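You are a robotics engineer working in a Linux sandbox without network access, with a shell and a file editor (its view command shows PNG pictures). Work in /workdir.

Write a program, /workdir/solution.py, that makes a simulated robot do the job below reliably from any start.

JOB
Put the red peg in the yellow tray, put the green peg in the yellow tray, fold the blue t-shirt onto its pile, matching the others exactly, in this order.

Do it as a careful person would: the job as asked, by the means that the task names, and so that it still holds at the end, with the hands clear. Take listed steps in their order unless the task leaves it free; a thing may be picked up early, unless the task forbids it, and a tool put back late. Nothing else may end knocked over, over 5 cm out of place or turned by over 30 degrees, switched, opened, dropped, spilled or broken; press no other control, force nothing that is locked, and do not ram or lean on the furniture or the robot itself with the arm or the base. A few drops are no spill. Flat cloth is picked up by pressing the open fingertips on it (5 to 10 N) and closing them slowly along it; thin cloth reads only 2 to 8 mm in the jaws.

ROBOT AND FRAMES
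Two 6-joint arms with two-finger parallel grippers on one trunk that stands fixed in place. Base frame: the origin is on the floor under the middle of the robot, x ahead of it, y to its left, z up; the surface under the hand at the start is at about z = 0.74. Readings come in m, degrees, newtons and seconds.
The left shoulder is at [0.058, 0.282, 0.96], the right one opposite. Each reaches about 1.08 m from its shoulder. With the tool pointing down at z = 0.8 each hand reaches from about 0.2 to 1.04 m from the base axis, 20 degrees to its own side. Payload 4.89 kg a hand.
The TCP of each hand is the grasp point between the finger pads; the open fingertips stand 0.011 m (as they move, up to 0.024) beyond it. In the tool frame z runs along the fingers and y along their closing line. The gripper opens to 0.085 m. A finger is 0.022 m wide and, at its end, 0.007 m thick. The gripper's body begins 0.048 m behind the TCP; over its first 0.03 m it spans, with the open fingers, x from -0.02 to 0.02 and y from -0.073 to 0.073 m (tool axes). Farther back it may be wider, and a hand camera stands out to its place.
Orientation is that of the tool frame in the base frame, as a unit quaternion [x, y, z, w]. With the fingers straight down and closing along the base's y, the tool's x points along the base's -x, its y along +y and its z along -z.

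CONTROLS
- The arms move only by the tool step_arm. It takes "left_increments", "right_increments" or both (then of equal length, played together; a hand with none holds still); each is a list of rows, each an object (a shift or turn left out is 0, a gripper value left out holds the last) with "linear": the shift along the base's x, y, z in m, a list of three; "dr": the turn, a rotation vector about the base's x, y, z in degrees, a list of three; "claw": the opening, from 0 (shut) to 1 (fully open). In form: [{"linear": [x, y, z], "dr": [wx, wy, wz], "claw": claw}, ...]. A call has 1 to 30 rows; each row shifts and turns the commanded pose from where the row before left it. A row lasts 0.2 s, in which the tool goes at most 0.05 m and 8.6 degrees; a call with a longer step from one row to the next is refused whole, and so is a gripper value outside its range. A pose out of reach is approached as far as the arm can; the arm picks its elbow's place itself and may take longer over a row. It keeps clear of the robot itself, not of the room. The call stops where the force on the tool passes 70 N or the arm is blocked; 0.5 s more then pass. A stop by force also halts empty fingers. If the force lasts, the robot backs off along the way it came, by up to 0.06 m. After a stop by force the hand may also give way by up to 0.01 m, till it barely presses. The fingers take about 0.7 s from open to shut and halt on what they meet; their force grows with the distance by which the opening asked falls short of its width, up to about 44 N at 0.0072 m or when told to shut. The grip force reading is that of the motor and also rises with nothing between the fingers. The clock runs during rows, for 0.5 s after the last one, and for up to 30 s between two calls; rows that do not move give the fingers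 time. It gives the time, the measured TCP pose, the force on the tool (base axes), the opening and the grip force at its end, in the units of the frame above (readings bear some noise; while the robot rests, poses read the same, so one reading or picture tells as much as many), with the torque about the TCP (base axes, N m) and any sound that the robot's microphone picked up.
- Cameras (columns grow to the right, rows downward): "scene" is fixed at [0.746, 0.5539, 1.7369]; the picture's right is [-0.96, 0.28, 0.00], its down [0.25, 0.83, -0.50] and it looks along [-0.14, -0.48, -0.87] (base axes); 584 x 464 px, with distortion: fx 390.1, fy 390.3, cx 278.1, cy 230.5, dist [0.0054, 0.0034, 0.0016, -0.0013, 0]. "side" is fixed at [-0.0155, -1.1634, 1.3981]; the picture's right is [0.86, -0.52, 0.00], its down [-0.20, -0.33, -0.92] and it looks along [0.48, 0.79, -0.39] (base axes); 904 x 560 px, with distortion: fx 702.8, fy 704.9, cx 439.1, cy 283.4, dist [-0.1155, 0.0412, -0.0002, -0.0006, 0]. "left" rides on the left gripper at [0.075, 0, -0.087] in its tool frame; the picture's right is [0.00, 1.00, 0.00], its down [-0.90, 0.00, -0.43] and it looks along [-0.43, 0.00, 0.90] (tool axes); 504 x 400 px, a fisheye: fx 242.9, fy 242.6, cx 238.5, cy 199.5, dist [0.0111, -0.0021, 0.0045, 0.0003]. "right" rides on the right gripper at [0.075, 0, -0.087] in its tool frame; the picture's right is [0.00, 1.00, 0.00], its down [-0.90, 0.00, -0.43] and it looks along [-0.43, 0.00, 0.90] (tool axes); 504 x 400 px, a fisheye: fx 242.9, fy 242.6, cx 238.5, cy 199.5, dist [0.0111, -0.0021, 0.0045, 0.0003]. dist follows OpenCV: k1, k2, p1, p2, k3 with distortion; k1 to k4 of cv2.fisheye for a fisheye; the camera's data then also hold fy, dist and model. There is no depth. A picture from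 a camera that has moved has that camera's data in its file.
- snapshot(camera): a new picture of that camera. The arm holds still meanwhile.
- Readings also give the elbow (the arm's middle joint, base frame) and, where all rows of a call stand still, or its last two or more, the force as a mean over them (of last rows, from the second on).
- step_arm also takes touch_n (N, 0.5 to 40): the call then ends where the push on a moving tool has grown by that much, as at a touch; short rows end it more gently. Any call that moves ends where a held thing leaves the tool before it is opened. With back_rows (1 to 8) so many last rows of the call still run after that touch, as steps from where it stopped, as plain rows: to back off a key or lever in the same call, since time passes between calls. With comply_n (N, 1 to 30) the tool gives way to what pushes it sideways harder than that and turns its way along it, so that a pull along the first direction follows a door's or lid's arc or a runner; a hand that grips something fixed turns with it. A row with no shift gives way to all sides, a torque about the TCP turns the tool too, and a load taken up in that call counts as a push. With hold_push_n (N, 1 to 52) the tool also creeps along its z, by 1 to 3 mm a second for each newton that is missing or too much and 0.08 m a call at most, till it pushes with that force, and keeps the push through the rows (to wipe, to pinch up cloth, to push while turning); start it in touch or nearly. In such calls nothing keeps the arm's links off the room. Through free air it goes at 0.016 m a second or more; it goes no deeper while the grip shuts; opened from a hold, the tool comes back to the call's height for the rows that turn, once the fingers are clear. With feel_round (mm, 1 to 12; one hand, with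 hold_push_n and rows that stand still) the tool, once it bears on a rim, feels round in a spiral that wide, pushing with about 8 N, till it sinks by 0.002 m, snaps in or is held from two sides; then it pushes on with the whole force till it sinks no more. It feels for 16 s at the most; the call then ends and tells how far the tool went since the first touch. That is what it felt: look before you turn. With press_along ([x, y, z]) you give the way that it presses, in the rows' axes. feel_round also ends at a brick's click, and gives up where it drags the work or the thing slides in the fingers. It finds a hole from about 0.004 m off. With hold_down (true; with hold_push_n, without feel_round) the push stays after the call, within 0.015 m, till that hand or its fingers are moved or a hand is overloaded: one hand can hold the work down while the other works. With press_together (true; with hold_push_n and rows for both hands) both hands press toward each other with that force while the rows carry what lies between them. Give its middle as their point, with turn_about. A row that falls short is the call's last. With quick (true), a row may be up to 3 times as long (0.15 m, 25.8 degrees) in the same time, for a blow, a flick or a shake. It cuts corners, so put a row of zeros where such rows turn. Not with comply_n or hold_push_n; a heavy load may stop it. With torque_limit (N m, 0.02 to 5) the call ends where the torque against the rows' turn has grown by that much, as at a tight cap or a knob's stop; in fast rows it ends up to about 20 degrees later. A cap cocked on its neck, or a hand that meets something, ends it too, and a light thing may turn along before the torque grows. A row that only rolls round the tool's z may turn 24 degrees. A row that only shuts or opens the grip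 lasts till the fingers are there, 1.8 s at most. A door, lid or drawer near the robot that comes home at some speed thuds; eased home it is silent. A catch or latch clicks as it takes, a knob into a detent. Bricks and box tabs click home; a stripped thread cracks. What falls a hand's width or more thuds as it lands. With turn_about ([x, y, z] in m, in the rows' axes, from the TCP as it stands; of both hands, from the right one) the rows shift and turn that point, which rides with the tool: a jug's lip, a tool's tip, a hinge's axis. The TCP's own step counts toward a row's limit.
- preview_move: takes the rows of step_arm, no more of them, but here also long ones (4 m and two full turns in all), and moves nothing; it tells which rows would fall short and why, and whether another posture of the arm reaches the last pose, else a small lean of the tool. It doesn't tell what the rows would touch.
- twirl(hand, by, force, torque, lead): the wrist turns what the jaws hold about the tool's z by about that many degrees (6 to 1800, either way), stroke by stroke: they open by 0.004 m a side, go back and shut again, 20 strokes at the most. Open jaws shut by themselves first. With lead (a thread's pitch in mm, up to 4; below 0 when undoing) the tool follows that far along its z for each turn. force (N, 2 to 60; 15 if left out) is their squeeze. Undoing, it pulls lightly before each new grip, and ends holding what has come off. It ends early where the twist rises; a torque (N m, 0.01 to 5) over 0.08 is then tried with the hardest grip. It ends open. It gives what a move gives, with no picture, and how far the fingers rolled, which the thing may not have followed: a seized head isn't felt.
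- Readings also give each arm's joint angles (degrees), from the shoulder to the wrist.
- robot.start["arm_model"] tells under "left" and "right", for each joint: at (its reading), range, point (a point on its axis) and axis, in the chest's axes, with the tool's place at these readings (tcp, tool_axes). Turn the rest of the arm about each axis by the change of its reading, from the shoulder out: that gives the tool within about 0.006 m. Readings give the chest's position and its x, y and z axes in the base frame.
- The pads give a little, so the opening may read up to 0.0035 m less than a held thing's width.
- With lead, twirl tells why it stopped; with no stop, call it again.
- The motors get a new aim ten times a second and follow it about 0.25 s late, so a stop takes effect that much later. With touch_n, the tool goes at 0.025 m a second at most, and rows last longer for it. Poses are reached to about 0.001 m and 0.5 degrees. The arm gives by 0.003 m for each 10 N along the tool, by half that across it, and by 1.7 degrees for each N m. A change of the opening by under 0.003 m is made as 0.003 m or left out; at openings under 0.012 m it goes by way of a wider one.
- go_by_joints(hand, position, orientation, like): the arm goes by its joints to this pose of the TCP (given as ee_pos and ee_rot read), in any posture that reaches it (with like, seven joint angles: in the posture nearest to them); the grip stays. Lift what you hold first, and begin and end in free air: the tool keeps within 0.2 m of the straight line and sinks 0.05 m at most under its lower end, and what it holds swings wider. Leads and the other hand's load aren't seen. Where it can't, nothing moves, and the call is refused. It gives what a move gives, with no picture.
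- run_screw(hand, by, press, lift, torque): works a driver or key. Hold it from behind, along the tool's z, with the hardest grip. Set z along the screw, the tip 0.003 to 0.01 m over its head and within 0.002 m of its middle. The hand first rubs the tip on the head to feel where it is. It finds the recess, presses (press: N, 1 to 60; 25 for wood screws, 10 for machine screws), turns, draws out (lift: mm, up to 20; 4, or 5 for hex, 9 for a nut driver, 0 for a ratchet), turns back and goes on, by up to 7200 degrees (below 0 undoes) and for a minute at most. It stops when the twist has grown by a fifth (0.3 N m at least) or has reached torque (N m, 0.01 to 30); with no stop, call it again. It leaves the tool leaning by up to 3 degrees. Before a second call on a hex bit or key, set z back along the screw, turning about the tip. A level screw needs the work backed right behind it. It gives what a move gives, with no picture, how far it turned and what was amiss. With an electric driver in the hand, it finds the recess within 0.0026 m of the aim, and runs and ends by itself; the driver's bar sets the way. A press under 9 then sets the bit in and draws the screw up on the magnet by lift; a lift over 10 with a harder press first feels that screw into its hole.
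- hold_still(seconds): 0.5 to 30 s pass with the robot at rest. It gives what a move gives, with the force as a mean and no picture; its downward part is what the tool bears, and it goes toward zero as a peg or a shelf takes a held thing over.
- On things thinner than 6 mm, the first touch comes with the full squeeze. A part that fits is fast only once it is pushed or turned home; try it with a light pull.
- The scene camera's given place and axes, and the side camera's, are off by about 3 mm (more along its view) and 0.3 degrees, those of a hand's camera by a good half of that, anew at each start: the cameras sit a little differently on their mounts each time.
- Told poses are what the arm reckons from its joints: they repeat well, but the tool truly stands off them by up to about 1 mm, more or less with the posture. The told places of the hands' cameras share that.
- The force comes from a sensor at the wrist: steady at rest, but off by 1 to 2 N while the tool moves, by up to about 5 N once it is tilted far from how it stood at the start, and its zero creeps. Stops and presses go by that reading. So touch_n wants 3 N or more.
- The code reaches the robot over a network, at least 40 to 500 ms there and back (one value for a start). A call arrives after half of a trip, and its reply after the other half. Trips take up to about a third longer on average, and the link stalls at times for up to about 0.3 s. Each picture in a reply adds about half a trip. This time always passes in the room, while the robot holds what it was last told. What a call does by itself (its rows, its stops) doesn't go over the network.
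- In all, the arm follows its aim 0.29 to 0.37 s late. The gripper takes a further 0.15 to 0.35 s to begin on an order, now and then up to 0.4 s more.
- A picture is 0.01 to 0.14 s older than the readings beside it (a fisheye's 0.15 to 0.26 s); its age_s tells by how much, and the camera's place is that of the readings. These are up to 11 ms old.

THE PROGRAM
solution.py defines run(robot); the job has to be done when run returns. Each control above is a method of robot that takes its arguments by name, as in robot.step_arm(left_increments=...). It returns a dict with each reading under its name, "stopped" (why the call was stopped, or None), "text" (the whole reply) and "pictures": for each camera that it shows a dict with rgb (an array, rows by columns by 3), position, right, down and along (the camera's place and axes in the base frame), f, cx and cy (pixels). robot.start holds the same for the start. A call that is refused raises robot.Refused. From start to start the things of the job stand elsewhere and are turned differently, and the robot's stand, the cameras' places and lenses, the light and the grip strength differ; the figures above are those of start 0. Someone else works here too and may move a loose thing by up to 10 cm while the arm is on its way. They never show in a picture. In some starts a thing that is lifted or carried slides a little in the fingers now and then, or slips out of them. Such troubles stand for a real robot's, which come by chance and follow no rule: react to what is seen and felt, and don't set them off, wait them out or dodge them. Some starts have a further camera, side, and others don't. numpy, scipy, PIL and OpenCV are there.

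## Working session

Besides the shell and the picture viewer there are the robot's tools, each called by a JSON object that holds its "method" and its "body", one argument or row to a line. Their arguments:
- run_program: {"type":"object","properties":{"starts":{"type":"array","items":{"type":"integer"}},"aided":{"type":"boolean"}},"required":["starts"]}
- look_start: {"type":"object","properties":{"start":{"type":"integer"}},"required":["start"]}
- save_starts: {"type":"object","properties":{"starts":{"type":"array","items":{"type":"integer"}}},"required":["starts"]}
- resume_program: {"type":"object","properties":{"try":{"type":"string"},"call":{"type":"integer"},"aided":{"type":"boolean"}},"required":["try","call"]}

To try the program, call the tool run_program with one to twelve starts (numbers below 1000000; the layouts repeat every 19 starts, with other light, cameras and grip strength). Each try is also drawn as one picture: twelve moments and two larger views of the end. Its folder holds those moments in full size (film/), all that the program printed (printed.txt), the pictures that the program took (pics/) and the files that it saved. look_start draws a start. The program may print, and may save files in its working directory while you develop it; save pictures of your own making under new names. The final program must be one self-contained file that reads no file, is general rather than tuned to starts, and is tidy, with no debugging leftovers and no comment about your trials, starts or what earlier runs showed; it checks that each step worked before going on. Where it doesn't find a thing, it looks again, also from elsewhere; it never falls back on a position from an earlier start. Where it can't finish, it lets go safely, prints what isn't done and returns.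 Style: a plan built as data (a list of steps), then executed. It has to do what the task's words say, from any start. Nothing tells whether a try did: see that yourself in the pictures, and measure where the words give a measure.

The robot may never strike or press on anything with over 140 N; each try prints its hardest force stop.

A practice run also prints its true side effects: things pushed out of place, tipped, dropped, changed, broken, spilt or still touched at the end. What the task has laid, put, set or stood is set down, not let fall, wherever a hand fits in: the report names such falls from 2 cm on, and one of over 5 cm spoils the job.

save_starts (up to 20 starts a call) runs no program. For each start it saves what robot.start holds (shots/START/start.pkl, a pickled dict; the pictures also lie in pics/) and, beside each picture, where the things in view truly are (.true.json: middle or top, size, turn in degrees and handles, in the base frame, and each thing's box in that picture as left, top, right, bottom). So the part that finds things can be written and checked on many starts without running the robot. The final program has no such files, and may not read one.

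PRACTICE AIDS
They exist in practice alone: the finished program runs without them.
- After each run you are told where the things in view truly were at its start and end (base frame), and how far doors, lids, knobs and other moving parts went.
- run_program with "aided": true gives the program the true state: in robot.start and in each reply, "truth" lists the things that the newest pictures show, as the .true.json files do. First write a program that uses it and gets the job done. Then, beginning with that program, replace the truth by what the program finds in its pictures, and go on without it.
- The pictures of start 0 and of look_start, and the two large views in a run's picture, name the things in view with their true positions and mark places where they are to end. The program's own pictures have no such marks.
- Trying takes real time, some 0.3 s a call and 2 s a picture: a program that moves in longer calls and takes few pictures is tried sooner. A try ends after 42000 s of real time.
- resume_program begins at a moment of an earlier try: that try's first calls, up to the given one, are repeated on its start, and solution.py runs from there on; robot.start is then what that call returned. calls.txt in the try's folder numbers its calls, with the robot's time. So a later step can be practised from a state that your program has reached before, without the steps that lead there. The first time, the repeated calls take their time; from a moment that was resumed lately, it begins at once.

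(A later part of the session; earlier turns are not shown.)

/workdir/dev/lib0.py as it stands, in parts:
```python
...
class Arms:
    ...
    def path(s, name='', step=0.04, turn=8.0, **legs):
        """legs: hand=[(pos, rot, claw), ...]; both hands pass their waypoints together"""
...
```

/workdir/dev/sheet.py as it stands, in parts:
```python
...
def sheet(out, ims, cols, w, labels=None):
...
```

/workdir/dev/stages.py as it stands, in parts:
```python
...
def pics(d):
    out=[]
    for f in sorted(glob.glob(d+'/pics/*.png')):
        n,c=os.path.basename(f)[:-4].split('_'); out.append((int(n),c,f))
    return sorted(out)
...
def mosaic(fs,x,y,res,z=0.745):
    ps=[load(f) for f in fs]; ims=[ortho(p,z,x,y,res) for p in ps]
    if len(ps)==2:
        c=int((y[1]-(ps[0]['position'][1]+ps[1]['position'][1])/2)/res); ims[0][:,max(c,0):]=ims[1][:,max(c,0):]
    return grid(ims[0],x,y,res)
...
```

```bash
cd /workdir && cat dev/p4_shirt.py && cat dev/e6.py && cat dev/p0_dev.py
```

```text
# ---------------------------------------------------------------- handling cloth

Grip = namedtuple("Grip", "point yaw opening floor rake", defaults=(0.04, TABLE, 0.0))
FINGERTIP = 0.0225  # how far the half open fingertips stand beyond the TCP


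def hold(hand, tip, yaw, lean=0.0, toward=0.0, spare=0.022):
    """The aim that puts the fingertips at tip, leaning as asked or as the reach demands."""
    rot = tool(yaw, lean, toward)
    for _ in range(3):
        pos = tip - FINGERTIP * rot.apply([0, 0, 1])
        rot = leaned(hand, pos, yaw, lean, toward, spare) or tool(yaw, MOST_LEAN, heading_of(pos - arm_base(hand)))
    return Aim(tip - FINGERTIP * rot.apply([0, 0, 1]), rot)


def fingertips(arms, hand):
    return arms.pos[hand] + FINGERTIP * arms.rot[hand].apply([0, 0, 1])


def pinch_pose(hand, grip):
    """The pose that presses the fingertips on a spot, leaning across the closing line if the reach demands it."""
    tilts = [(lean, rake) for lean in range(-24, 25, 4) for rake in range(-12, 13, 4)]
    for lean, rake in sorted(tilts, key=lambda tilt: abs(tilt[0]) + 4 * abs(tilt[1] - grip.rake)):
        tilt = lean * way(grip.yaw) + rake * way(grip.yaw + 90)
        rot = tool(grip.yaw, length(tilt), heading_of(tilt))
        tip = at(grip.point, grip.floor + 0.0105 * np.sin(np.radians(abs(lean))))
        pos = tip - FINGERTIP * rot.apply([0, 0, 1])
        if reaches(hand, pos, rot, 0.015):
            return pos, rot
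    raise Unfinished("the shirt lies out of reach")


def holding(arms, *hands):
    return all(0.0012 < arms.width(hand) < 0.025 for hand in hands)


def pinch(job, **grips):
    """Press the open fingertips on the cloth and close them along it."""
    arms = job.arms
    poses = {hand: pinch_pose(hand, grip) for hand, grip in grips.items()}
    log("   pinch", {h: (np.round(g.point, 3).tolist(), round(g.yaw), round(np.degrees(np.arcsin(length(poses[h][1].apply([0, 0, 1])[:2]))))) for h, g in grips.items()})  # dev
    arms.move({hand: [Aim(pos + [0, 0, rise], rot, claw(grips[hand].opening)) for rise in (0.08, 0.04)]
               for hand, (pos, rot) in poses.items()})
    arms.move({hand: [Aim(pos + [0, 0, rise]) for rise in (0.0125, 0.0045, 0.0)] + [Aim(claw=0.0)]
               for hand, (pos, rot) in poses.items()})


def release(job, *hands, opening=0.035):
    arms = job.arms
    paths = {}
    for hand in hands:
        back = arms.pos[hand] - 0.035 * arms.rot[hand].apply([0, 0, 1])
        inward = 0.02 * way(heading_of(arm_base(hand) - back)) * (length((arm_base(hand) - back)[:2]) > 0.7)
        paths[hand] = [Aim(claw=claw(opening)), Aim(back), Aim(back + at(inward, 0.035))]
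    arms.move(paths)


def carry(job, *stations, step=ROW_SHIFT):
    """Take the held cloth through stations, each of which gives an aim for both hands."""
    job.arms.move({hand: [station[hand] for station in stations] for hand in HANDS}, step)


def swing(job, goal, yaws, count=5):
    """Stations on the way to goal, between which the line through both hands turns evenly."""
    start = [fingertips(job.arms, hand) for hand in HANDS]
    end = [goal[hand].pos + FINGERTIP * goal[hand].rot.apply([0, 0, 1]) for hand in HANDS]
    first, last = (heading_of(right - left) for left, right in (start, end))
    stations = []
    for share in np.arange(1, count) / count:
        left, right = np.add(start, share * np.subtract(end, start))
        spacing = np.interp(share, (0, 1), [length((right - left)[:2]) for left, right in (start, end)])
        half = spacing / 2 * way(first + share * wrap(last - first))
        middle = (left + right)[:2] / 2
        stations.append({hand: hold(hand, at(middle + sign * half, tip[2]), np.interp(share, (0, 1), yaws[hand]))
                         for hand, sign, tip in zip(HANDS, (-1, 1), (left, right))})
    return stations + [goal]


def loose_shirt(job, top):
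    x, y = top.xy[..., 0], top.xy[..., 1]
    on_table = (x > job.table.near - 0.06) & (x < job.table.far) & (y < job.table.left)
    parts = top.patches(top.cloth & on_table & ~job.pile.holds(top.xy, 0.015), 0.02)
    return Shape(top, parts[0]) if parts else None


def look_at_shirt(job):
    top = overview(job, (0.03, 0.05))
    if "DRY" in globals(): top = DRY_TOP(job)  # dev
    peek(job, "side")  # dev
    return loose_shirt(job, top)


# ---------------------------------------------------------------- folding

HALF_WIDTH = 0.14  # of the folded shirt
ROLL = 0.004  # how much more cloth a rounded fold takes than shows from above
RIDGE = 0.012  # how far outside the line on which it is pinched a fold has to be
NECK_Y = 0.41  # where the neckline lies while the shirt is folded along the table's front edge
ALONG = range(60, 121, 4)


def hang_and_lay(job, yaws, left_y, spacing, drop, end_x, end_lean):
    """Hang the shirt from both hands over the back of the table and lay it down toward the robot."""
    def station(x, z, lean):
        return {hand: hold(hand, at((x, y), z), 90, lean, 0) for hand, y in zip(HANDS, (left_y, left_y - spacing))}

    start_x = min(end_x + drop + 0.04, job.table.far - 0.07, 1.0)
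    low = TABLE + 0.008 + 0.022 * np.sin(np.radians(end_lean))
    carry(job, *swing(job, station(start_x, TABLE + drop + 0.01, 15), {hand: (yaws[hand], 90) for hand in HANDS}))
    peek(job, "side")  # dev
    carry(job, station(start_x - 0.06, TABLE + drop - 0.1, 15),
          station((start_x + end_x) / 2 - 0.03, TABLE + 0.41 * drop, end_lean),
          station(end_x + 0.03, low + 0.02, end_lean), station(end_x, low, end_lean), step=0.04)
    release(job, *HANDS)


def spread_shirt(job):
    """Lift the heap by its shoulders, take one side of the shirt by both ends and lay it flat, face up."""
    arms = job.arms
    shirt = look_at_shirt(job)
    neck, fit = shirt.collar(TO_CUFF, TO_CUFF)
    log("   heap", neck.origin.round(3), round(neck.heading, 1), round(fit, 2))  # dev
    pinch(job, left=Grip(neck.point(-0.068, 0.215), neck.heading), right=Grip(neck.point(-0.035, -0.143), neck.heading))

    lane = Frame((max(job.table.near + 0.06, 0.36), max(0.12, job.pile.origin[1] + 0.63)), 6)
    run = max(min(job.table.near + 0.53, 0.96) - lane.origin[0], 0.46)

    def shoulders(along, z):
        return {"left": hold("left", at(lane.point(along), z - 0.03), lane.heading, 20, lane.heading),
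                "right": hold("right", at(lane.point(along + 0.01, -0.31), z), lane.heading, 20, lane.heading)}

    raised = {hand: Aim(arms.pos[hand] + at(-0.08 * way(neck.heading), 0.2)) for hand in HANDS}
    carry(job, raised, shoulders(0.0, 1.4), shoulders(run, 1.0))
    release(job, "right", opening=0.04)
    arms.go("right", Aim(at(lane.point(0.12, -0.16), 1.08), tool(), 1.0))
    top = Top([arms.picture("right")], TABLE + 0.003)
    if "DRY" in globals(): top = DRY_TOP(job, [lane.point(0.02, 0.02), lane.point(0.02, -0.45), lane.point(0.4, -0.45), lane.point(0.4, 0.02)])  # dev
    peek(job, "side")  # dev
    corner = Frame(loose_shirt(job, top).farthest(lane.heading + 140), lane.heading)
    pinch(job, right=Grip(corner.point(0.025, -0.03), lane.heading))
    hang_and_lay(job, dict.fromkeys(HANDS, lane.heading), NECK_Y - 0.075, 0.54, 0.56, max(job.table.near, 0.37), 0)


def fold_first_side(job):
    """Pinch the far fold line and turn the shirt over by it, so that this side falls on its back."""
    shirt = look_at_shirt(job)
    neck, fit = shirt.collar(TO_FOLD, TO_SHOULDER, ALONG)
    side = shirt.side(neck, -0.6, -0.32, -1)
    flap = HALF_BODY - HALF_WIDTH - RIDGE
    marks = [neck.local(shirt.top.xy[p].mean(axis=0)) for p in shirt.top.prints() if shirt.mask[p].all()]  # dev
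    job.print_place = marks[0] if marks else np.array([-0.22, 0]); log("   print", marks)  # dev
    hem = shirt.ends(side, flap)[0]
    log("   flat", neck.origin.round(3), round(neck.heading, 1), round(fit, 2), "side", round(side.heading, 1), neck.local(side.point(hem)).round(3), round(shirt.area, 3))  # dev
    at_collar, at_hem = neck.point(-0.038, -HALF_WIDTH - RIDGE), side.point(hem + 0.022, flap)
    yaw = heading_of(at_collar - at_hem)
    pinch(job, left=Grip(at_collar, yaw), right=Grip(at_hem, yaw))
    hang_and_lay(job, dict.fromkeys(HANDS, yaw), NECK_Y - 0.038, length(at_collar - at_hem) - 0.008,
                 HALF_WIDTH + HALF_SPAN, max(job.table.near + 0.04, 0.43), 10)


def fold_over(job, fold, grips, ends, rise, end_z, end_lean):
    """Carry what the hands hold over the line of a frame to the given places, given in that frame."""
    stations = []
    for share, height in ((0.2, 0.45), (0.42, 0.95), (0.58, 0.95), (0.85, 0.3), (1.0, 0.0)):
        station = {}
        for hand, grip in grips.items():
            start = fold.local(grip.point)
            place = start + share * (ends[hand] - start)
            z = end_z + height * rise * abs(start[1])
            station[hand] = hold(hand, at(fold.point(*place), z), grip.yaw, share * end_lean,
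                                 fold.heading + 90 * np.sign(start[1]))
        stations.append(station)
    carry(job, *stations, step=0.04)
    peek(job, "side")  # dev
    release(job, *HANDS)


def fold_second_side(job):
    """Take the far sleeve and the far corner of the hem and lay them over the back."""
    shirt = look_at_shirt(job)
    neck, fit = shirt.collar(TO_FOLD, TO_SHOULDER, ALONG)
    first = shirt.side(neck, -0.6, -0.08, 1)
    fold = Frame(first.point(0, -2 * HALF_WIDTH), first.heading)
    local = fold.local(shirt.points)
    sleeve = local[local[:, 1] < local[:, 1].min() + 0.06].mean(axis=0)
    side = shirt.side(fold, -0.6, -0.32, -1)
    corner = fold.local(side.point(shirt.ends(side, 0.035)[0] + 0.022, 0.022))
    log("   one side", neck.origin.round(3), round(neck.heading, 1), round(fit, 2), "fold", round(first.heading, 1), first.local(neck.origin).round(3), "sleeve", sleeve.round(3), "corner", corner.round(3), round(shirt.area, 3))  # dev
    grips = {"left": Grip(fold.point(*sleeve), fold.heading), "right": Grip(fold.point(*corner), fold.heading)}
    pinch(job, **grips)
    ends = {hand: np.array([along, -left - 0.02 - 2 * ROLL]) for hand, (along, left) in zip(HANDS, (sleeve, corner))}
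    fold_over(job, fold, grips, ends, 0.7, TABLE + 0.02, 15)


def edge_grip(frame, along, edge, opening, thickness, angle=90, near=-90):
    """A grip across the folded edge that runs this far to the left of a frame, its outer finger on the table."""
    outward = frame.heading + np.sign(edge) * angle
    yaw = wrap(outward + 90 - near, 180) + near
    rake = np.degrees(thickness / opening) * -np.sign(way(yaw + 90) @ way(outward))
    return Grip(frame.point(along, edge - np.sign(edge) * (opening / 2 - 0.004)), yaw, opening, TABLE + thickness / 3, rake)


def stroke(job, start, end, z, opening=OPENING):
    """Draw the fingertips of the right hand over the cloth at this height."""
    rot = tool(wrap(heading_of(end - start) + 45, 180) - 45)
    z += np.interp(opening, (0.04, OPENING), (FINGERTIP, 0.011))
    job.arms.go("right", Aim(at(start, z + 0.09), rot, claw(opening)), Aim(at(start, z + 0.03)))
    job.arms.go("right", Aim(at(start, z + 0.008)), Aim(at(start, z)), Aim(), Aim(at(end, z)), Aim(), Aim(at(end, z + 0.05)), step=0.025)


def fold_in_half(job):
    """Take both shoulders and lay them on the hem."""
    shirt = look_at_shirt(job)
    neck, fit = shirt.collar(TO_FOLD, TO_FOLD, ALONG)
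    sides = {"left": shirt.side(neck, -0.6, -0.08, -1), "right": shirt.side(neck, -0.6, -0.08, 1)}
    strip = Frame(np.mean([side.origin for side in sides.values()], axis=0), np.mean([side.heading for side in sides.values()]))
    log("   strip", neck.origin.round(3), round(neck.heading, 1), round(fit, 2), [round(s.heading, 1) for s in sides.values()], strip.local(neck.origin).round(3), "widths", [np.round(shirt.ends(Frame(strip.point(u), strip.heading + 90)), 3).tolist() for u in (-0.035, -0.15, -0.3, -0.45, -0.6)])  # dev
    fold = Frame(strip.point(-HEM / 2), strip.heading - 90)
    edges = shirt.ends(Frame(strip.point(-0.04), strip.heading + 90))
    grips, ends, job.hem = {}, {}, {}
    for hand, edge in zip(HANDS, edges):
        hem, shoulder = shirt.ends(strip, np.sign(edge) * 0.12)
        log("     ", hand, round(hem, 3), round(shoulder, 3))  # dev
        grips[hand] = edge_grip(strip, shoulder - 0.028, edge, 0.04, 0.003, V["angle5"], -90 if V["angle5"] == 90 else 0)
        job.hem[hand] = sides[hand].point(hem - 0.006)
        ends[hand] = fold.local(sides[hand].point(hem + V["land"], -np.sign(edge) * 0.013))
    job.strip = Frame(np.mean(list(job.hem.values()), axis=0), strip.heading)
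    pinch(job, **grips)
    peek(job, "left", "right")  # dev
    fold_over(job, fold, grips, ends, 0.85, TABLE + 0.026, 25)


def look_at_bundle(job):
    shirt = look_at_shirt(job)
    neck, fit = shirt.collar(TO_FOLD, TO_FOLD, [heading + 180 for heading in ALONG])
    log("   bundle", job.strip.local(neck.origin).round(3), round(neck.heading, 1), round(fit, 2), "widths", [np.round(shirt.ends(Frame(job.strip.point(u), job.strip.heading + 90)), 3).tolist() for u in (0.025, 0.15, 0.26)], "lengths", [np.round(shirt.ends(job.strip, s), 3).tolist() for s in (0.12, 0.071, 0, -0.071, -0.12)], "print", [job.strip.local(shirt.top.xy[p].mean(axis=0)).round(3) for p in shirt.top.prints() if shirt.mask[p].all()])  # dev
    return shirt, neck, fit


def smooth_collar(job):
    """The collar lands curled back: stroke it flat."""
    look_at_bundle(job)  # dev
    for left in V["strokes"]:
        stroke(job, job.strip.point(V["land"] + 0.08, left), job.strip.point(V["land"] - 0.075, left), TABLE + V["stroke_z"])


FOLDED_LENGTH = 0.363
FAR_END = 0.188  # from the middle of the pile to where the tips of the collar belong


def lay_on_pile(job):
    """Pinch all layers at both shoulders, lift the folded shirt and draw it onto the pile from the front."""
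    arms, pile = job.arms, job.pile
    shirt, _, _ = look_at_bundle(job)
    sides = [shirt.side(job.strip, 0.03, 0.26, sign) for sign in (-1, 1)]
    bundle = Frame(np.mean([side.origin for side in sides], axis=0), np.mean([side.heading for side in sides]) - 180)
    back, tips = np.mean([shirt.ends(bundle, left) for left in (-0.07, 0.07)], axis=0)
    grips = {}
    for hand, sign in zip(HANDS, (1, -1)):
        along = min(bundle.local(job.hem[hand])[0] - 0.022, shirt.ends(bundle, sign * 0.12)[1] - 0.026)
        edge = shirt.ends(Frame(bundle.point(along), bundle.heading + 90))[sign > 0]
        grips[hand] = edge_grip(bundle, along, edge, 0.045, 0.006, V["angle6"])
    pinch(job, **grips)
    peek(job, "left", "right", "side")  # dev
    turn = pile.heading - bundle.heading
    yaws = {hand: (grip.yaw, grip.yaw + turn) for hand, grip in grips.items()}
    held = {hand: bundle.local(grip.point) for hand, grip in grips.items()}
    half = (held["left"][1] - held["right"][1]) / 2 + 0.003
    end = FAR_END - 2 * max(FOLDED_LENGTH - (tips - back), 0) - tips
    shift = np.zeros(2)
    goal = at(pile.point(end + held["left"][0], half), PILE_TOP + 0.03)
    while not reaches("left", *hold("left", goal + at(shift, 0), yaws["left"][1], spare=0.006)[:2], 0.005):
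        shift -= 0.003 * way(pile.heading - 20)
    job.neck = pile.point(end + tips - NECK_TIP[0]) + shift
    log("   shift", shift.round(3), "half", round(half, 3), "end", round(end, 3), "tips", round(tips, 3), "length", round(tips - back, 3), held)  # dev

    def station(along, height, lean):
        return {hand: hold(hand, at(pile.point(along + held[hand][0], sign * half) + shift, PILE_TOP + height),
                           yaws[hand][1], lean, pile.heading, 0.006) for hand, sign in zip(HANDS, (1, -1))}

    carry(job, *({hand: hold(hand, at(bundle.point(held[hand][0] - behind, sign * half), TABLE + height), grips[hand].yaw)
                  for hand, sign in zip(HANDS, (1, -1))} for behind, height in ((0.12, 0.2), (0.2, 0.36))))
    carry(job, *swing(job, station(-0.18, 0.32, 0), yaws))
    peek(job)  # dev
    carry(job, station(-0.13, 0.26, 0), station(end - 0.12, 0.12, 10), station(end - 0.02, 0.05, V["lean"]), station(end, 0.02, V["lean"]), step=0.035)
    peek(job)  # dev
    release(job, *HANDS, opening=0.045)


def look_at_pile(job):
    pile = job.pile
    job.arms.move({"left": [Aim(at((0.55, 0.15), 1.15), tool(), 1.0)],
                   "right": [hover("right", pile.point(0.06), 1.15, pile.heading, 1.0)]})
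    top = Top.around([job.arms.picture("right")], PILE_TOP + 0.012, pile.origin, 0.32, 0.0015)
    peek(job)  # dev
    if "DRY" in globals(): return job.neck  # dev
    marks = [top.xy[printed].mean(axis=0) for printed in top.prints()]
    cloth = pile.local(top.xy[top.patches(top.cloth, 0.02)[0]])
    log("   on pile", cloth.min(axis=0).round(3), cloth.max(axis=0).round(3), "print", [pile.local(mark).round(3) for mark in marks], "reckoned neck", pile.local(job.neck).round(3))  # dev
    return marks[0] - job.print_place @ pile.axes if marks else job.neck


def draw_out(job):
    """Draw the upper half of the shirt forward until its collar lies on those of the pile."""
    pile = job.pile
    for _ in range(2):
        neck = look_at_pile(job)
        error = pile.point(FAR_END - NECK_TIP[0]) - neck
        log("   draw", pile.local(neck).round(3), error.round(3))  # dev
        if length(error) < 0.008 or length(error) > 0.13:
            break
        front = Frame(neck, pile.heading)
        if V["pull"] == "centre":
            slide(job, front.point(-0.025), error, OPENING)
        elif V["pull"] == "shoulders":
            for left in (0.085, -0.085):
                slide(job, front.point(-0.025 + (left < 0) * 0.3 * error[0], left), error * (0.7 if left < 0 else 1), 0.04)
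        else:
            pinch(job, right=Grip(front.point(-0.016), pile.heading, 0.035, PILE_TOP + 0.001))
            start = job.arms.pos["right"]
            job.arms.go("right", Aim(start + [0, 0, 0.015]), Aim(start + at(error, 0.015)), Aim(start + at(error, 0.003)), step=0.025)
            release(job, "right", opening=0.04)
        job.neck = neck + error


def slide(job, start, by, opening):
    rot = tool(job.pile.heading)
    z = PILE_TOP + 0.001 + np.interp(opening, (0.04, OPENING), (FINGERTIP, 0.011))
    job.arms.go("right", Aim(at(start, z + 0.09), rot, claw(opening)), Aim(at(start, z + 0.04)))
    job.arms.go("right", Aim(at(start, z + 0.01)), Aim(at(start, z)), Aim(), Aim(at(start + by, z)), step=0.018)
    job.arms.go("right", Aim(at(start + by, z + 0.06)))


V = {}
BASE = dict(angle5=90, land=0.04, strokes=[0.0], stroke_z=0.008, angle6=90, lean=20, pull='centre')
VARIANTS = {0: {}, 4: dict(pull='shoulders', stroke_z=0.005), 14: dict(land=0.05, strokes=[-0.06, 0.06]),
            1: dict(angle5=55, angle6=60, pull='pinch', land=0.035), 13: dict(land=0.025, strokes=[-0.06, 0.06], stroke_z=0.005, lean=0),
            5: dict(land=0.0, lean=40, pull='centre')}
STARTS = {0.5833: 0, 0.5542: 1, 0.6604: 2, 0.6826: 3, 0.614: 4, 0.5296: 5, 0.5288: 6, 0.4187: 7, 0.6126: 8, 0.6709: 9, 0.5623: 10, 0.5207: 11, 0.6293: 12, 0.6236: 13, 0.6528: 14}
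def run(robot):
    job = Job(robot); k = STARTS.get(robot.start['left_ee_pos'][0])
    V.update(BASE); V.update(VARIANTS.get(k, {}))
    try:
        if 'DRY' in globals(): DRY_SURVEY(job)
        else:
            survey(job)
            for c in ('red', 'green'): put_peg_in_tray(job, c)
    except Unfinished as e:
        print('pegs:', e)
    for stage in (spread_shirt, fold_first_side, fold_second_side, fold_in_half, smooth_collar, lay_on_pile, draw_out, look_at_pile):
        log('STAGE', stage.__name__); DEV['stage'] = stage.__name__; stage(job)
import time, sys
DEV = {'truth': [], 'n': 0}
def log(*a):
    with open('log.txt', 'a') as f: print(*a, file=f)
def log_truth(r):
    if r.get('truth'): DEV['truth'] = r['truth']
    for th in r.get('truth') or []:
        if th.get('name') == 'blue t-shirt' and DEV.get('T') != th:
            DEV['T'] = th; log('     T', th['own_corners'], th['neck'], th['lies_open'], th['top_z'], th['corners'], {k: v for k, v in th.items() if k not in ('name', 'centre', 'corners', 'top_z', 'own_corners', 'lies_open', 'neck', 'box')} or '')
def log_call(l, wall, n):
    DEV['n'] += 1; f = sys._getframe(2); names = []
    while f and f.f_code.co_name != 'run' and len(names) < 3:
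        if f.f_code.co_name not in ('go', 'move'): names.append(f.f_code.co_name)
        f = f.f_back
    DEV['last'] = '<'.join(names)
    log(f"{DEV['n']} [{DEV['last']}] t={l['t']:.1f} rows={n} wall={time.time()-wall:.0f} stop={l['stopped']}", *[f"| {h[0]} {np.round(l[h + '_ee_pos'], 3).tolist()} Fz {l[h + '_ft_force'][2]} w {l[h + '_grip_width']} ff {l[h + '_finger_force']}" for h in ('left', 'right')])
    log_truth(l)
def log_snap(r, c):
    DEV['n'] += 1; log(DEV['n'], 'snap', c); log_truth(r)
def peek(job, *cams):
    for c in cams or ('scene', 'side'):
        if c in job.arms.robot.start['pictures']: job.arms.picture(c)
```

```bash
cd /workdir && cat dev/p1_base.py dev/p2b_shape.py && cat dev/stages.py dev/geo.py dev/sheet.py
```

```text
"""Put two pegs in a tray, then fold a t-shirt onto its pile.

Lengths are in metres and angles in degrees, all in the base frame. A heading
is an angle about the vertical, counted from the x axis.
"""
from collections import namedtuple

import cv2
import numpy as np
from scipy.ndimage import map_coordinates
from scipy.optimize import minimize
from scipy.spatial.transform import Rotation
from scipy.stats import theilslopes

HANDS = ("left", "right")
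TABLE = 0.74
TIPS = 0.024  # how far the nearly shut fingertips stand beyond the TCP
OPENING = 0.085
MOST_LEAN = 60.0
ROW_SHIFT, ROW_TURN, CALL_ROWS = 0.049, 8.5, 30


class Unfinished(Exception):
    """A step could not be completed."""


# ---------------------------------------------------------------- geometry

def way(heading):
    return np.array([np.cos(np.radians(heading)), np.sin(np.radians(heading))])


def heading_of(vector):
    return float(np.degrees(np.arctan2(vector[1], vector[0])))


def wrap(angle, period=360.0):
    return (angle + period / 2) % period - period / 2


def at(point, z):
    return np.array([point[0], point[1], z])


def length(vector):
    return float(np.linalg.norm(vector))


class Frame:
    """Level axes at a point: the first along a heading, the second to its left."""

    def __init__(self, origin, heading):
        self.origin, self.heading = np.array(origin[:2], float), heading
        self.axes = np.array([way(heading), way(heading + 90)])

    def point(self, along, left=0.0):
        return self.origin + np.array([along, left]) @ self.axes

    def local(self, points):
        return (np.asarray(points) - self.origin) @ self.axes.T


def tool(yaw=0.0, lean=0.0, toward=0.0):
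    """Fingers down and closing across the heading yaw, their tips leaned toward a heading."""
    tilt = Rotation.from_rotvec(np.radians(lean) * np.append(way(toward - 90), 0))
    return tilt * Rotation.from_euler("z", yaw, degrees=True) * Rotation.from_quat([0, 1, 0, 0])


def arm_base(hand):
    return np.array([0.06, 0.42 if hand == "left" else -0.42, 0.96])


def reaches(hand, pos, rot, spare=0.022):
    """Whether upper arm and forearm span the way to this tool pose with this much to spare."""
    fingers = rot.apply([0, 0, 1])
    wrist = pos - 0.242 * fingers - arm_base(hand)
    swing = np.degrees(np.arcsin(min(0.134 / length(wrist[:2]), 1)))
    plane = heading_of(wrist) + (swing if hand == "left" else -swing)
    link = np.cross(fingers, np.append(way(plane + 90), 0))
    forearm_end = wrist - 0.1 * link / length(link)
    return np.hypot(forearm_end[:2] @ way(plane), forearm_end[2]) <= 0.817 - spare


def leaned(hand, pos, yaw, lean=0.0, toward=0.0, spare=0.022):
    """The given tool orientation, leaned outward as far as the arm needs to reach pos, or None."""
    outward = heading_of(pos - arm_base(hand))
    for share in np.linspace(0, 1, 31):
        total = (1 - share) * lean * way(toward) + share * MOST_LEAN * way(outward)
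        rot = tool(yaw, length(total), heading_of(total))
        if reaches(hand, pos, rot, spare):
            return rot
    return None


# ---------------------------------------------------------------- motion

Aim = namedtuple("Aim", "pos rot claw", defaults=(None, None, None))


def claw(width):
    return min(width / OPENING, 1.0)


class Arms:
    """Moves the hands through aims and keeps track of their commanded poses."""

    def __init__(self, robot):
        self.robot = robot
        self.reading = robot.start
        self.pos, self.rot = {}, {}
        self.take_readings()

    def take_readings(self):
        for hand in HANDS:
            self.pos[hand] = np.array(self.reading[hand + "_ee_pos"])
            self.rot[hand] = Rotation.from_quat(self.reading[hand + "_ee_rot"])

    def width(self, hand):
        return self.reading[hand + "_grip_width"]

    def move(self, paths, step=ROW_SHIFT, **options):
        """Take the hands through their lists of aims, in step. True if they arrived."""
        rows = {hand: [] for hand in paths}
        pos, rot = dict(self.pos), dict(self.rot)
        for aims in zip(*paths.values()):
            legs = {}
            for hand, aim in zip(paths, aims):
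                shift = np.zeros(3) if aim.pos is None else aim.pos - pos[hand]
                turn = Rotation.identity() if aim.rot is None else aim.rot * rot[hand].inv()
                pos[hand], rot[hand] = pos[hand] + shift, turn * rot[hand]
                legs[hand] = shift, turn.as_rotvec(degrees=True), aim.claw
            count = max(1, *(int(np.ceil(max(length(shift) / step, length(turn) / ROW_TURN)))
                             for shift, turn, _ in legs.values()))
            for hand, (shift, turn, opening) in legs.items():
                row = {"linear": (shift / count).tolist(), "dr": (turn / count).tolist()}
                rows[hand] += [row if opening is None else {**row, "claw": opening}] * count
        for first in range(0, len(next(iter(rows.values()))), CALL_ROWS):
            wall = time.time()  # dev
            self.reading = self.robot.step_arm(
                **{hand + "_increments": rows[hand][first:first + CALL_ROWS] for hand in paths}, **options)
            log_call(self.reading, wall, len(rows[hand]))  # dev
            if self.reading["stopped"]:
                break
        missed = max(length(pos[hand] - self.reading[hand + "_ee_pos"]) for hand in paths)
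        if self.reading["stopped"] or missed > 0.012:
            log("   SHORT", round(missed, 3), self.reading["text"][-200:] if not self.reading["stopped"] else "")  # dev
            self.take_readings()
            return False
        self.pos, self.rot = pos, rot
        return True

    def go(self, hand, *aims, **options):
        return self.move({hand: aims}, **options)

    def picture(self, camera):
        reply = self.robot.snapshot(camera=camera)
        log_snap(reply, camera)  # dev
        return reply["pictures"][camera]


# ---------------------------------------------------------------- the shape of a t-shirt

# Half the upper outline of the spread shirt, from the middle of the neckline to the lower end of
# the cuff, as (toward the collar, sideways).
UPPER_OUTLINE = np.array([(0.0, 0.0), (0.003, 0.03), (0.011, 0.055), (0.021, 0.071), (0.003, 0.096),
                          (-0.034, 0.207), (-0.137, 0.374), (-0.268, 0.3)])
NECK_TIP = UPPER_OUTLINE[3]
TO_FOLD, TO_SHOULDER, TO_CUFF = 0.135, 0.22, 0.57  # lengths along that outline
HEM, HALF_BODY, HALF_SPAN = 0.654, 0.235, 0.374


def upper_outline(left, right):
    """Points of the outline this far to both sides of the neckline, and points just inside them."""
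    corners = np.vstack([UPPER_OUTLINE[:0:-1] * [1, -1], UPPER_OUTLINE])
    run = np.append(0, np.cumsum(np.linalg.norm(np.diff(corners, axis=0), axis=1)))
    stations = run[-1] / 2 + np.arange(-right, left, 0.007)
    points = np.column_stack([np.interp(stations, run, column) for column in corners.T])
    inward = np.gradient(points, axis=0)[:, ::-1] * [-1, 1]
    return points, points + 0.015 * inward / np.linalg.norm(inward, axis=1, keepdims=True)


class Shape:
    """The part of a top view that the loose shirt covers."""

    def __init__(self, top, mask):
        self.top, self.mask = top, mask
        self.points, self.outline = top.xy[mask], top.outline(mask)
        self.area = mask.sum() * top.cell ** 2
        self.depth = top.distance_to(~mask) - top.distance_to(mask)

    def depth_at(self, points):
        index = (np.moveaxis(points, -1, 0).T - self.top.low).T / self.top.cell
        return map_coordinates(self.depth, index, order=1, mode="nearest")

    def collar(self, left, right, headings=range(0, 360, 4)):
        """The frame at the neckline, pointing away from the hem, and the share of the outline that fits."""
        edge, inside = upper_outline(left, right)
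        weights = np.where(np.abs(edge[:, 1]) < 0.11, 2.0, 1.0)

        def misfit(origins, heading, limit):
            axes = Frame((0, 0), heading).axes
            off = np.minimum(np.abs(self.depth_at(origins[..., None, :] + edge @ axes)) / limit, 1)
            outside = self.depth_at(origins[..., None, :] + inside @ axes) < 0
            return np.maximum(off ** 2, outside) @ weights / weights.sum()

        guesses = []
        for heading in headings:
            tips = np.array([NECK_TIP, NECK_TIP * [1, -1]]) @ Frame((0, 0), heading).axes
            origins = (self.outline[::3, None] - tips).reshape(-1, 2)
            scores = misfit(origins, heading, 0.014)
            guesses.append((scores.min(), *origins[scores.argmin()], heading))
        guess = np.array(min(guesses)[1:])
        best = minimize(lambda pose: misfit(pose[:2], pose[2], 0.009), guess, method="Nelder-Mead",
                        options={"initial_simplex": guess + np.vstack([np.zeros(3), np.diag([0.005, 0.005, 2])])})
        return Frame(best.x[:2], wrap(best.x[2])), 1 - best.fun

    def side(self, frame, start, end, sign):
        """The straight edge to the left (sign 1) or right (-1) of a frame, between two places along it."""
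        outline = frame.local(self.outline)
        stations = np.linspace(start, end, 15)
        offsets = [sign * np.max(sign * outline[np.abs(outline[:, 0] - along) < 0.006, 1], initial=-1.0)
                   for along in stations]
        slope, offset = theilslopes(offsets, stations, method="joint")[:2]
        return Frame(frame.point(0, offset), frame.heading + np.degrees(np.arctan(slope)))

    def ends(self, frame, left=0.0):
        """From where to where the cloth reaches along a line parallel to the frame's first axis."""
        along = np.arange(-1, 1, 0.001)
        covered = along[self.depth_at(frame.point(0, left) + along[:, None] * frame.axes[0]) > 0]
        if not covered.size:
            raise Unfinished("the shirt does not lie as expected")
        return covered.min(), covered.max()

    def farthest(self, heading):
        return self.outline[np.argmax(self.outline @ way(heading))]


"""stages.py run starts... : top views after each shirt stage"""
import sys,glob,re,os; sys.path.insert(0,'/workdir/dev')
from geo import *; from sheet import sheet
def pics(d):
    out=[]
    for f in sorted(glob.glob(d+'/pics/*.png')):
        n,c=os.path.basename(f)[:-4].split('_'); out.append((int(n),c,f))
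    return sorted(out)
def first_shirt_call(d):
    for l in open(d+'/log.txt'):
        m=re.match(r'(\d+) \[.*pinch',l)
        if m: return int(m.group(1))
def mosaic(fs,x,y,res,z=0.745):
    ps=[load(f) for f in fs]; ims=[ortho(p,z,x,y,res) for p in ps]
    if len(ps)==2:
        c=int((y[1]-(ps[0]['position'][1]+ps[1]['position'][1])/2)/res); ims[0][:,max(c,0):]=ims[1][:,max(c,0):]
    return grid(ims[0],x,y,res)
if __name__=='__main__':
    for k in sys.argv[2:]:
        d=f'runs/{sys.argv[1]}_start{k}'; n0=first_shirt_call(d); print(k,[f'{n}{c[:2]}' for n,c,f in pics(d) if n>=n0])
import numpy as np, cv2, json, pickle
def project(pic, P):
    P=np.asarray(P,float); d=P-np.asarray(pic['position'])
    x=d@np.asarray(pic['right']); y=d@np.asarray(pic['down']); z=d@np.asarray(pic['along'])
    k=np.asarray(pic.get('dist',np.zeros(5))); fy=pic.get('fy',pic['f'])
    if pic.get('model')=='fisheye':
        r=np.hypot(x,y); th=np.arctan2(r,z); t2=th*th
        s=th*(1+t2*(k[0]+t2*(k[1]+t2*(k[2]+t2*k[3]))))/np.maximum(r,1e-9)
        u,v=x*s,y*s; ok=th<1.2
    else:
        zz=np.maximum(z,1e-3); a,b=x/zz,y/zz; r2=a*a+b*b; g=1+r2*(k[0]+r2*(k[1]+r2*k[4]))
        u=a*g+2*k[2]*a*b+k[3]*(r2+2*a*a); v=b*g+k[2]*(r2+2*b*b)+2*k[3]*a*b; ok=(z>0.01)&(r2<1.3)
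    return np.where(ok,u*pic['f']+pic['cx'],-1e3), np.where(ok,v*fy+pic['cy'],-1e3)
def ortho(pic,z=0.745,x=(0.2,1.2),y=(-1.0,1.0),res=0.002):
    xs=np.arange(x[1],x[0],-res); ys=np.arange(y[1],y[0],-res)
    X,Y=np.meshgrid(xs,ys,indexing='ij')
    u,v=project(pic,np.dstack([X,Y,np.full_like(X,z)]))
    return cv2.remap(np.ascontiguousarray(pic['rgb'][:,:,::-1]),u.astype('f4'),v.astype('f4'),cv2.INTER_CUBIC)
def grid(im,x=(0.2,1.2),y=(-1.0,1.0),res=0.002,step=0.1):
    im=im.copy(); ov=im.copy()
    for a in np.arange(np.ceil(x[0]/step)*step,x[1],step):
        r=int(round((x[1]-a)/res)); cv2.line(ov,(0,r),(im.shape[1],r),(255,255,255),1)
    for b in np.arange(np.ceil(y[0]/step)*step,y[1],step):
        c=int(round((y[1]-b)/res)); cv2.line(ov,(c,0),(c,im.shape[0]),(255,255,255),1)
    im=cv2.addWeighted(im,0.75,ov,0.25,0)
    for a in np.arange(np.ceil(x[0]/step)*step,x[1],step):
        r=int(round((x[1]-a)/res)); cv2.putText(im,'%.1f'%a,(2,r-2),0,0.4,(0,255,255),1)
    for b in np.arange(np.ceil(y[0]/step)*step,y[1],step):
        c=int(round((y[1]-b)/res)); cv2.putText(im,'%.1f'%b,(c+2,12),0,0.4,(0,255,255),1)
    return im
def load(png):
    p=json.load(open(png[:-4]+'.json')); p['rgb']=cv2.imread(png)[:,:,::-1]; return p
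def start(s): return pickle.load(open(f'/workdir/shots/{s}/start.pkl','rb'))
"""sheet.py out cols width file... : contact sheet"""
import sys, cv2, numpy as np
def sheet(out, ims, cols, w, labels=None):
    t=[]
    h=int(w*ims[0].shape[0]/ims[0].shape[1])
    for i,im in enumerate(ims):
        k=min(w/im.shape[1],h/im.shape[0]); r=cv2.resize(im,None,fx=k,fy=k,interpolation=cv2.INTER_AREA if k<1 else cv2.INTER_CUBIC)[:h,:w]
        c=np.zeros((h,w,3),'u1'); c[:r.shape[0],:r.shape[1]]=r
        if labels: cv2.putText(c,labels[i],(3,h-5),0,0.45,(0,0,0),3); cv2.putText(c,labels[i],(3,h-5),0,0.45,(0,255,255),1)
        t.append(c)
    while len(t)%cols: t.append(t[0]*0)
    cv2.imwrite(out,np.vstack([np.hstack(t[i:i+cols]) for i in range(0,len(t),cols)]))
if __name__=='__main__':
    f=sys.argv[4:]; sheet(sys.argv[1],[cv2.imread(x) for x in f],int(sys.argv[2]),int(sys.argv[3]),[x.replace('runs/','').replace('/pics','').replace('start','s').replace('.png','') for x in f])
```

```bash
cd /workdir && for s in 0 1 4 5 13 14; do echo == $s; grep -E "bundle \[|strip \[|print \[|      (left|right) " runs/011_start$s/log.txt | cut -c1-330; grep -E "pinch<fold_in_half|fold_over<fold_in_half|stroke<" runs/011_start$s/log.txt | cut -c1-200; done
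```

```text
== 0
   print [array([-0.21801657,  0.00940947])]
   strip [0.57  0.408] 88.8 0.92 [np.float64(91.0), np.float64(90.6)] [0.    0.014] widths [[-0.149, 0.153], [-0.14, 0.144], [-0.142, 0.137], [-0.143, 0.141], [-0.138, 0.156]]
      left -0.656 -0.017
      right -0.642 0.004
   bundle [-0.018 -0.028] -94.0 0.58 widths [[-0.153, 0.156], [-0.168, 0.132], [-0.082, 0.114]] lengths [[-0.002, 0.247], [-0.008, 0.279], [-0.019, 0.278], [-0.028, 0.264], [-0.034, 0.253]] print [array([ 0.169, -0.006])]
104 [pinch<fold_in_half] t=196.8 rows=19 wall=13 stop=None | l [0.722, 0.364, 0.804] Fz 0.6 w 0.0396 ff 0.2 | r [0.447, 0.382, 0.804] Fz 0.0 w 0.04 ff 0.2
105 [pinch<fold_in_half] t=200.2 rows=4 wall=117 stop=None | l [0.722, 0.363, 0.768] Fz 7.1 w 0.0064 ff 23.9 | r [0.448, 0.383, 0.768] Fz 7.7 w 0.0036 ff 43.8
108 [carry<fold_over<fold_in_half] t=205.8 rows=22 wall=209 stop=None | l [0.718, -0.215, 0.789] Fz 1.4 w 0.006 ff 22.2 | r [0.466, -0.2, 0.788] Fz 2.6 w 0.0036 ff 44.1
110 [release<fold_over<fold_in_half] t=208.2 rows=3 wall=105 stop=None | l [0.697, -0.205, 0.858] Fz 0.2 w 0.0352 ff 0.1 | r [0.466, -0.215, 0.854] Fz 0.4 w 0.0356 ff 0.0
115 [stroke<smooth_collar] t=216.1 rows=13 wall=22 stop=None | l [0.601, 0.298, 1.331] Fz 0.1 w 0.0852 ff 0.1 | r [0.592, -0.126, 0.79] Fz 0.9 w 0.0852 ff 0.1
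116 [stroke<smooth_collar] t=219.6 rows=14 wall=130 stop=None | l [0.601, 0.298, 1.331] Fz 0.6 w 0.0852 ff 0.1 | r [0.594, -0.281, 0.81] Fz -0.2 w 0.0852 ff 0.1
== 1
   print [array([-0.21556041,  0.00695164])]
   strip [0.567 0.41 ] 90.0 0.93 [np.float64(90.3), np.float64(90.4)] [0.    0.006] widths [[-0.14, 0.146], [-0.137, 0.137], [-0.136, 0.135], [-0.143, 0.136], [-0.137, 0.138]]
      left -0.654 -0.005
      right -0.653 -0.001
   bundle [ 0.005 -0.039] -85.1 0.59 widths [[-0.139, 0.142], [-0.155, 0.144], [-0.154, 0.141]] lengths [[-0.001, 0.298], [-0.003, 0.303], [0.001, 0.308], [0.003, 0.305], [0.0, 0.302]] print [array([ 0.208, -0.002])]
104 [pinch<fold_in_half] t=206.8 rows=19 wall=12 stop=None | l [0.699, 0.38, 0.803] Fz -0.2 w 0.04 ff 0.1 | r [0.442, 0.382, 0.803] Fz -0.1 w 0.04 ff 0.1
105 [pinch<fold_in_half] t=213.7 rows=4 wall=261 stop=None | l [0.7, 0.38, 0.768] Fz 10.9 w 0.0032 ff 6.3 | r [0.443, 0.382, 0.767] Fz 7.1 w 0.004 ff 12.7
108 [carry<fold_over<fold_in_half] t=219.8 rows=22 wall=204 stop=None | l [0.696, -0.212, 0.787] Fz -0.6 w 0.002 ff 45.1 | r [0.455, -0.217, 0.786] Fz 0.4 w 0.0036 ff 10.9
110 [release<fold_over<fold_in_half] t=222.2 rows=3 wall=91 stop=None | l [0.676, -0.202, 0.856] Fz -1.2 w 0.0348 ff 0.1 | r [0.454, -0.232, 0.853] Fz -0.6 w 0.0348 ff 0.0
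115 [stroke<smooth_collar] t=230.7 rows=13 wall=17 stop=None | l [0.6, 0.302, 1.329] Fz -1.1 w 0.0852 ff 0.0 | r [0.576, -0.135, 0.789] Fz -0.3 w 0.0852 ff 0.0
116 [stroke<smooth_collar] t=234.4 rows=14 wall=117 stop=None | l [0.6, 0.302, 1.329] Fz -1.1 w 0.0852 ff 0.1 | r [0.576, -0.29, 0.809] Fz -0.9 w 0.0852 ff 0.2
== 4
   print [array([-0.21487091,  0.00059434])]
   strip [0.578 0.409] 90.5 0.94 [np.float64(90.0), np.float64(89.6)] [-0.     0.008] widths [[-0.144, 0.147], [-0.14, 0.142], [-0.14, 0.136], [-0.141, 0.141], [-0.139, 0.148]]
      left -0.645 -0.008
      right -0.648 -0.002
   bundle [-0.004 -0.039] -86.5 0.51 widths [[-0.145, 0.145], [-0.157, 0.14], [-0.152, 0.136]] lengths [[-0.011, 0.271], [-0.013, 0.274], [-0.008, 0.274], [-0.007, 0.269], [-0.007, 0.264]] print [array([0.163, 0.002])]
104 [pinch<fold_in_half] t=207.4 rows=18 wall=12 stop=None | l [0.718, 0.373, 0.805] Fz -0.2 w 0.04 ff 0.0 | r [0.455, 0.38, 0.805] Fz 0.1 w 0.0404 ff 0.0
105 [pinch<fold_in_half] t=211.6 rows=4 wall=160 stop=None | l [0.718, 0.374, 0.767] Fz 6.8 w 0.0044 ff 37.6 | r [0.458, 0.38, 0.768] Fz 5.7 w 0.0072 ff 22.4
108 [carry<fold_over<fold_in_half] t=217.1 rows=22 wall=211 stop=None | l [0.71, -0.198, 0.79] Fz 2.2 w 0.0044 ff 37.4 | r [0.458, -0.21, 0.788] Fz 1.8 w 0.0068 ff 20.6
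110 [release<fold_over<fold_in_half] t=219.2 rows=3 wall=88 stop=None | l [0.689, -0.19, 0.858] Fz 0.5 w 0.0352 ff 0.0 | r [0.459, -0.224, 0.854] Fz 0.0 w 0.0348 ff 0.1
115 [stroke<smooth_collar] t=227.1 rows=13 wall=9 stop=None | l [0.602, 0.301, 1.331] Fz -0.4 w 0.0852 ff 0.0 | r [0.587, -0.122, 0.787] Fz 0.1 w 0.0852 ff 0.1
116 [stroke<smooth_collar] t=230.6 rows=14 wall=116 stop=None | l [0.602, 0.301, 1.331] Fz 0.1 w 0.0852 ff 0.0 | r [0.586, -0.277, 0.808] Fz -0.3 w 0.0852 ff 0.1
== 5
   print [array([-0.21452363,  0.00464127])]
   strip [0.57  0.409] 89.1 0.95 [np.float64(88.7), np.float64(90.0)] [0.    0.009] widths [[-0.147, 0.15], [-0.138, 0.141], [-0.14, 0.137], [-0.139, 0.135], [-0.133, 0.141]]
      left -0.651 -0.011
      right -0.651 0.0
   bundle [-0.018  0.004] -93.5 0.59 widths [[-0.151, 0.14], [-0.162, 0.134], [0.004, 0.129]] lengths [[-0.017, 0.265], [-0.026, 0.264], [-0.023, 0.259], [-0.025, 0.257], [-0.024, 0.257]] print [array([ 0.142, -0.003])]
92 [pinch<fold_in_half] t=176.1 rows=19 wall=12 stop=None | l [0.714, 0.37, 0.804] Fz 0.0 w 0.0403 ff 0.1 | r [0.447, 0.384, 0.803] Fz 0.7 w 0.0403 ff 0.1
93 [pinch<fold_in_half] t=178.7 rows=4 wall=84 stop=None | l [0.714, 0.37, 0.767] Fz 7.5 w 0.0045 ff 21.5 | r [0.447, 0.383, 0.767] Fz 7.2 w 0.0045 ff 21.4
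96 [carry<fold_over<fold_in_half] t=184.6 rows=23 wall=214 stop=None | l [0.69, -0.245, 0.789] Fz 1.3 w 0.004 ff 21.8 | r [0.452, -0.248, 0.787] Fz 1.5 w 0.004 ff 21.6
98 [release<fold_over<fold_in_half] t=186.9 rows=3 wall=81 stop=None | l [0.67, -0.233, 0.858] Fz 0.6 w 0.0352 ff 0.0 | r [0.452, -0.264, 0.853] Fz 0.7 w 0.0352 ff 0.1
103 [stroke<smooth_collar] t=195.7 rows=13 wall=18 stop=None | l [0.603, 0.301, 1.33] Fz -0.3 w 0.0851 ff 0.0 | r [0.574, -0.168, 0.789] Fz 0.9 w 0.0848 ff 0.1
104 [stroke<smooth_collar] t=199.3 rows=14 wall=174 stop=None | l [0.603, 0.3, 1.33] Fz 0.4 w 0.0851 ff 0.0 | r [0.573, -0.322, 0.809] Fz -0.1 w 0.0848 ff 0.0
== 13
   print [array([-0.21982784,  0.00573157])]
   strip [0.582 0.408] 89.8 0.94 [np.float64(86.6), np.float64(88.6)] [-0.001  0.02 ] widths [[-0.143, 0.164], [-0.143, 0.149], [-0.144, 0.13], [-0.14, 0.139], [-0.132, 0.14]]
      left -0.652 -0.009
      right -0.655 -0.002
   bundle [-0.009  0.034] -94.9 0.58 widths [[-0.145, 0.139], [-0.155, 0.139], [-0.158, 0.134]] lengths [[-0.014, 0.279], [-0.013, 0.279], [-0.015, 0.279], [-0.012, 0.277], [-0.01, 0.274]] print [array([ 0.161, -0.002])]
93 [pinch<fold_in_half] t=208.1 rows=19 wall=13 stop=None | l [0.732, 0.368, 0.804] Fz -0.5 w 0.0405 ff 0.0 | r [0.453, 0.386, 0.804] Fz 0.3 w 0.04 ff 0.1
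94 [pinch<fold_in_half] t=211.4 rows=4 wall=96 stop=None | l [0.731, 0.368, 0.767] Fz 7.4 w 0.0053 ff 26.9 | r [0.455, 0.386, 0.768] Fz 6.2 w 0.0045 ff 26.8
97 [carry<fold_over<fold_in_half] t=218.3 rows=22 wall=250 stop=None | l [0.698, -0.218, 0.789] Fz 0.6 w 0.0047 ff 26.5 | r [0.453, -0.23, 0.788] Fz 1.2 w 0.0045 ff 27.4
99 [release<fold_over<fold_in_half] t=221.3 rows=3 wall=120 stop=None | l [0.678, -0.21, 0.858] Fz -0.3 w 0.0348 ff 0.1 | r [0.452, -0.244, 0.854] Fz -1.4 w 0.0352 ff 0.1
104 [stroke<smooth_collar] t=230.9 rows=13 wall=18 stop=None | l [0.603, 0.302, 1.33] Fz -0.7 w 0.0853 ff 0.0 | r [0.64, -0.147, 0.787] Fz 0.3 w 0.0848 ff 0.0
105 [stroke<smooth_collar] t=234.8 rows=14 wall=130 stop=None | l [0.603, 0.301, 1.33] Fz 0.1 w 0.0853 ff 0.1 | r [0.633, -0.302, 0.807] Fz -0.3 w 0.0848 ff 0.0
106 [stroke<smooth_collar] t=237.2 rows=7 wall=27 stop=None | l [0.603, 0.302, 1.33] Fz -0.3 w 0.0853 ff 0.0 | r [0.52, -0.141, 0.788] Fz 0.2 w 0.0848 ff 0.0
107 [stroke<smooth_collar] t=241.1 rows=14 wall=125 stop=None | l [0.603, 0.301, 1.33] Fz -0.1 w 0.0853 ff 0.1 | r [0.514, -0.296, 0.807] Fz 0.3 w 0.0848 ff 0.1
== 14
   print [array([-0.21638779,  0.0024168 ])]
   strip [0.627 0.407] 90.6 0.94 [np.float64(90.0), np.float64(90.0)] [-0.     0.009] widths [[-0.152, 0.15], [-0.139, 0.14], [-0.139, 0.137], [-0.137, 0.139], [-0.137, 0.14]]
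      left -0.66 -0.008
      right -0.658 -0.001
   bundle [-0.011 -0.017] -90.6 0.57 widths [[-0.154, 0.139], [-0.185, 0.139], [-0.155, 0.132]] lengths [[-0.008, 0.291], [-0.013, 0.294], [-0.013, 0.29], [-0.015, 0.286], [-0.015, 0.284]] print [array([ 0.174, -0.001])]
125 [pinch<fold_in_half] t=221.6 rows=18 wall=12 stop=None | l [0.773, 0.37, 0.803] Fz 0.3 w 0.04 ff 0.1 | r [0.499, 0.377, 0.805] Fz 0.6 w 0.0405 ff 0.1
126 [pinch<fold_in_half] t=224.0 rows=4 wall=69 stop=None | l [0.772, 0.37, 0.766] Fz 6.5 w 0.0035 ff 20.1 | r [0.501, 0.378, 0.768] Fz 6.1 w 0.0045 ff 20.8
129 [carry<fold_over<fold_in_half] t=229.4 rows=22 wall=202 stop=None | l [0.754, -0.204, 0.788] Fz 0.1 w 0.0035 ff 20.9 | r [0.51, -0.213, 0.788] Fz 1.6 w 0.004 ff 20.8
131 [release<fold_over<fold_in_half] t=231.4 rows=3 wall=68 stop=None | l [0.731, -0.192, 0.856] Fz -0.9 w 0.0355 ff 0.1 | r [0.509, -0.228, 0.854] Fz 0.3 w 0.0348 ff 0.1
136 [stroke<smooth_collar] t=238.8 rows=13 wall=14 stop=None | l [0.599, 0.299, 1.331] Fz 0.0 w 0.0853 ff 0.1 | r [0.695, -0.13, 0.791] Fz 0.3 w 0.0853 ff 0.1
137 [stroke<smooth_collar] t=242.2 rows=14 wall=108 stop=None | l [0.599, 0.299, 1.33] Fz 0.0 w 0.0853 ff 0.1 | r [0.695, -0.285, 0.811] Fz 0.0 w 0.0853 ff 0.0
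138 [stroke<smooth_collar] t=244.4 rows=7 wall=30 stop=None | l [0.599, 0.299, 1.33] Fz -0.3 w 0.0853 ff 0.0 | r [0.575, -0.13, 0.791] Fz 0.3 w 0.0853 ff 0.1
139 [stroke<smooth_collar] t=247.9 rows=14 wall=98 stop=None | l [0.599, 0.299, 1.33] Fz -0.3 w 0.0853 ff 0.1 | r [0.575, -0.285, 0.812] Fz 0.0 w 0.0853 ff 0.0
```

```bash
cd /workdir && cat > dev/v1.py <<'EOF'
import sys; sys.path.insert(0,'dev')
from stages import *
ims=[];lab=[]
for s in (0,1,4,5,13,14):
    d=f'runs/011_start{s}'; P=pics(d)
    L=[f for n,c,f in P if c=='left']; R=[f for n,c,f in P if c=='right']
    # last two overviews
    for i in (-2,-1):
        ims.append(mosaic([R[i]],(0.35,0.85),(-0.5,0.2),0.0015)); lab.append(f'{s} {i}')
sheet('/tmp/a.png',ims,4,460,lab)
EOF
rm -f /tmp/a.png; python dev/v1.py
```

```text
(no output)
```

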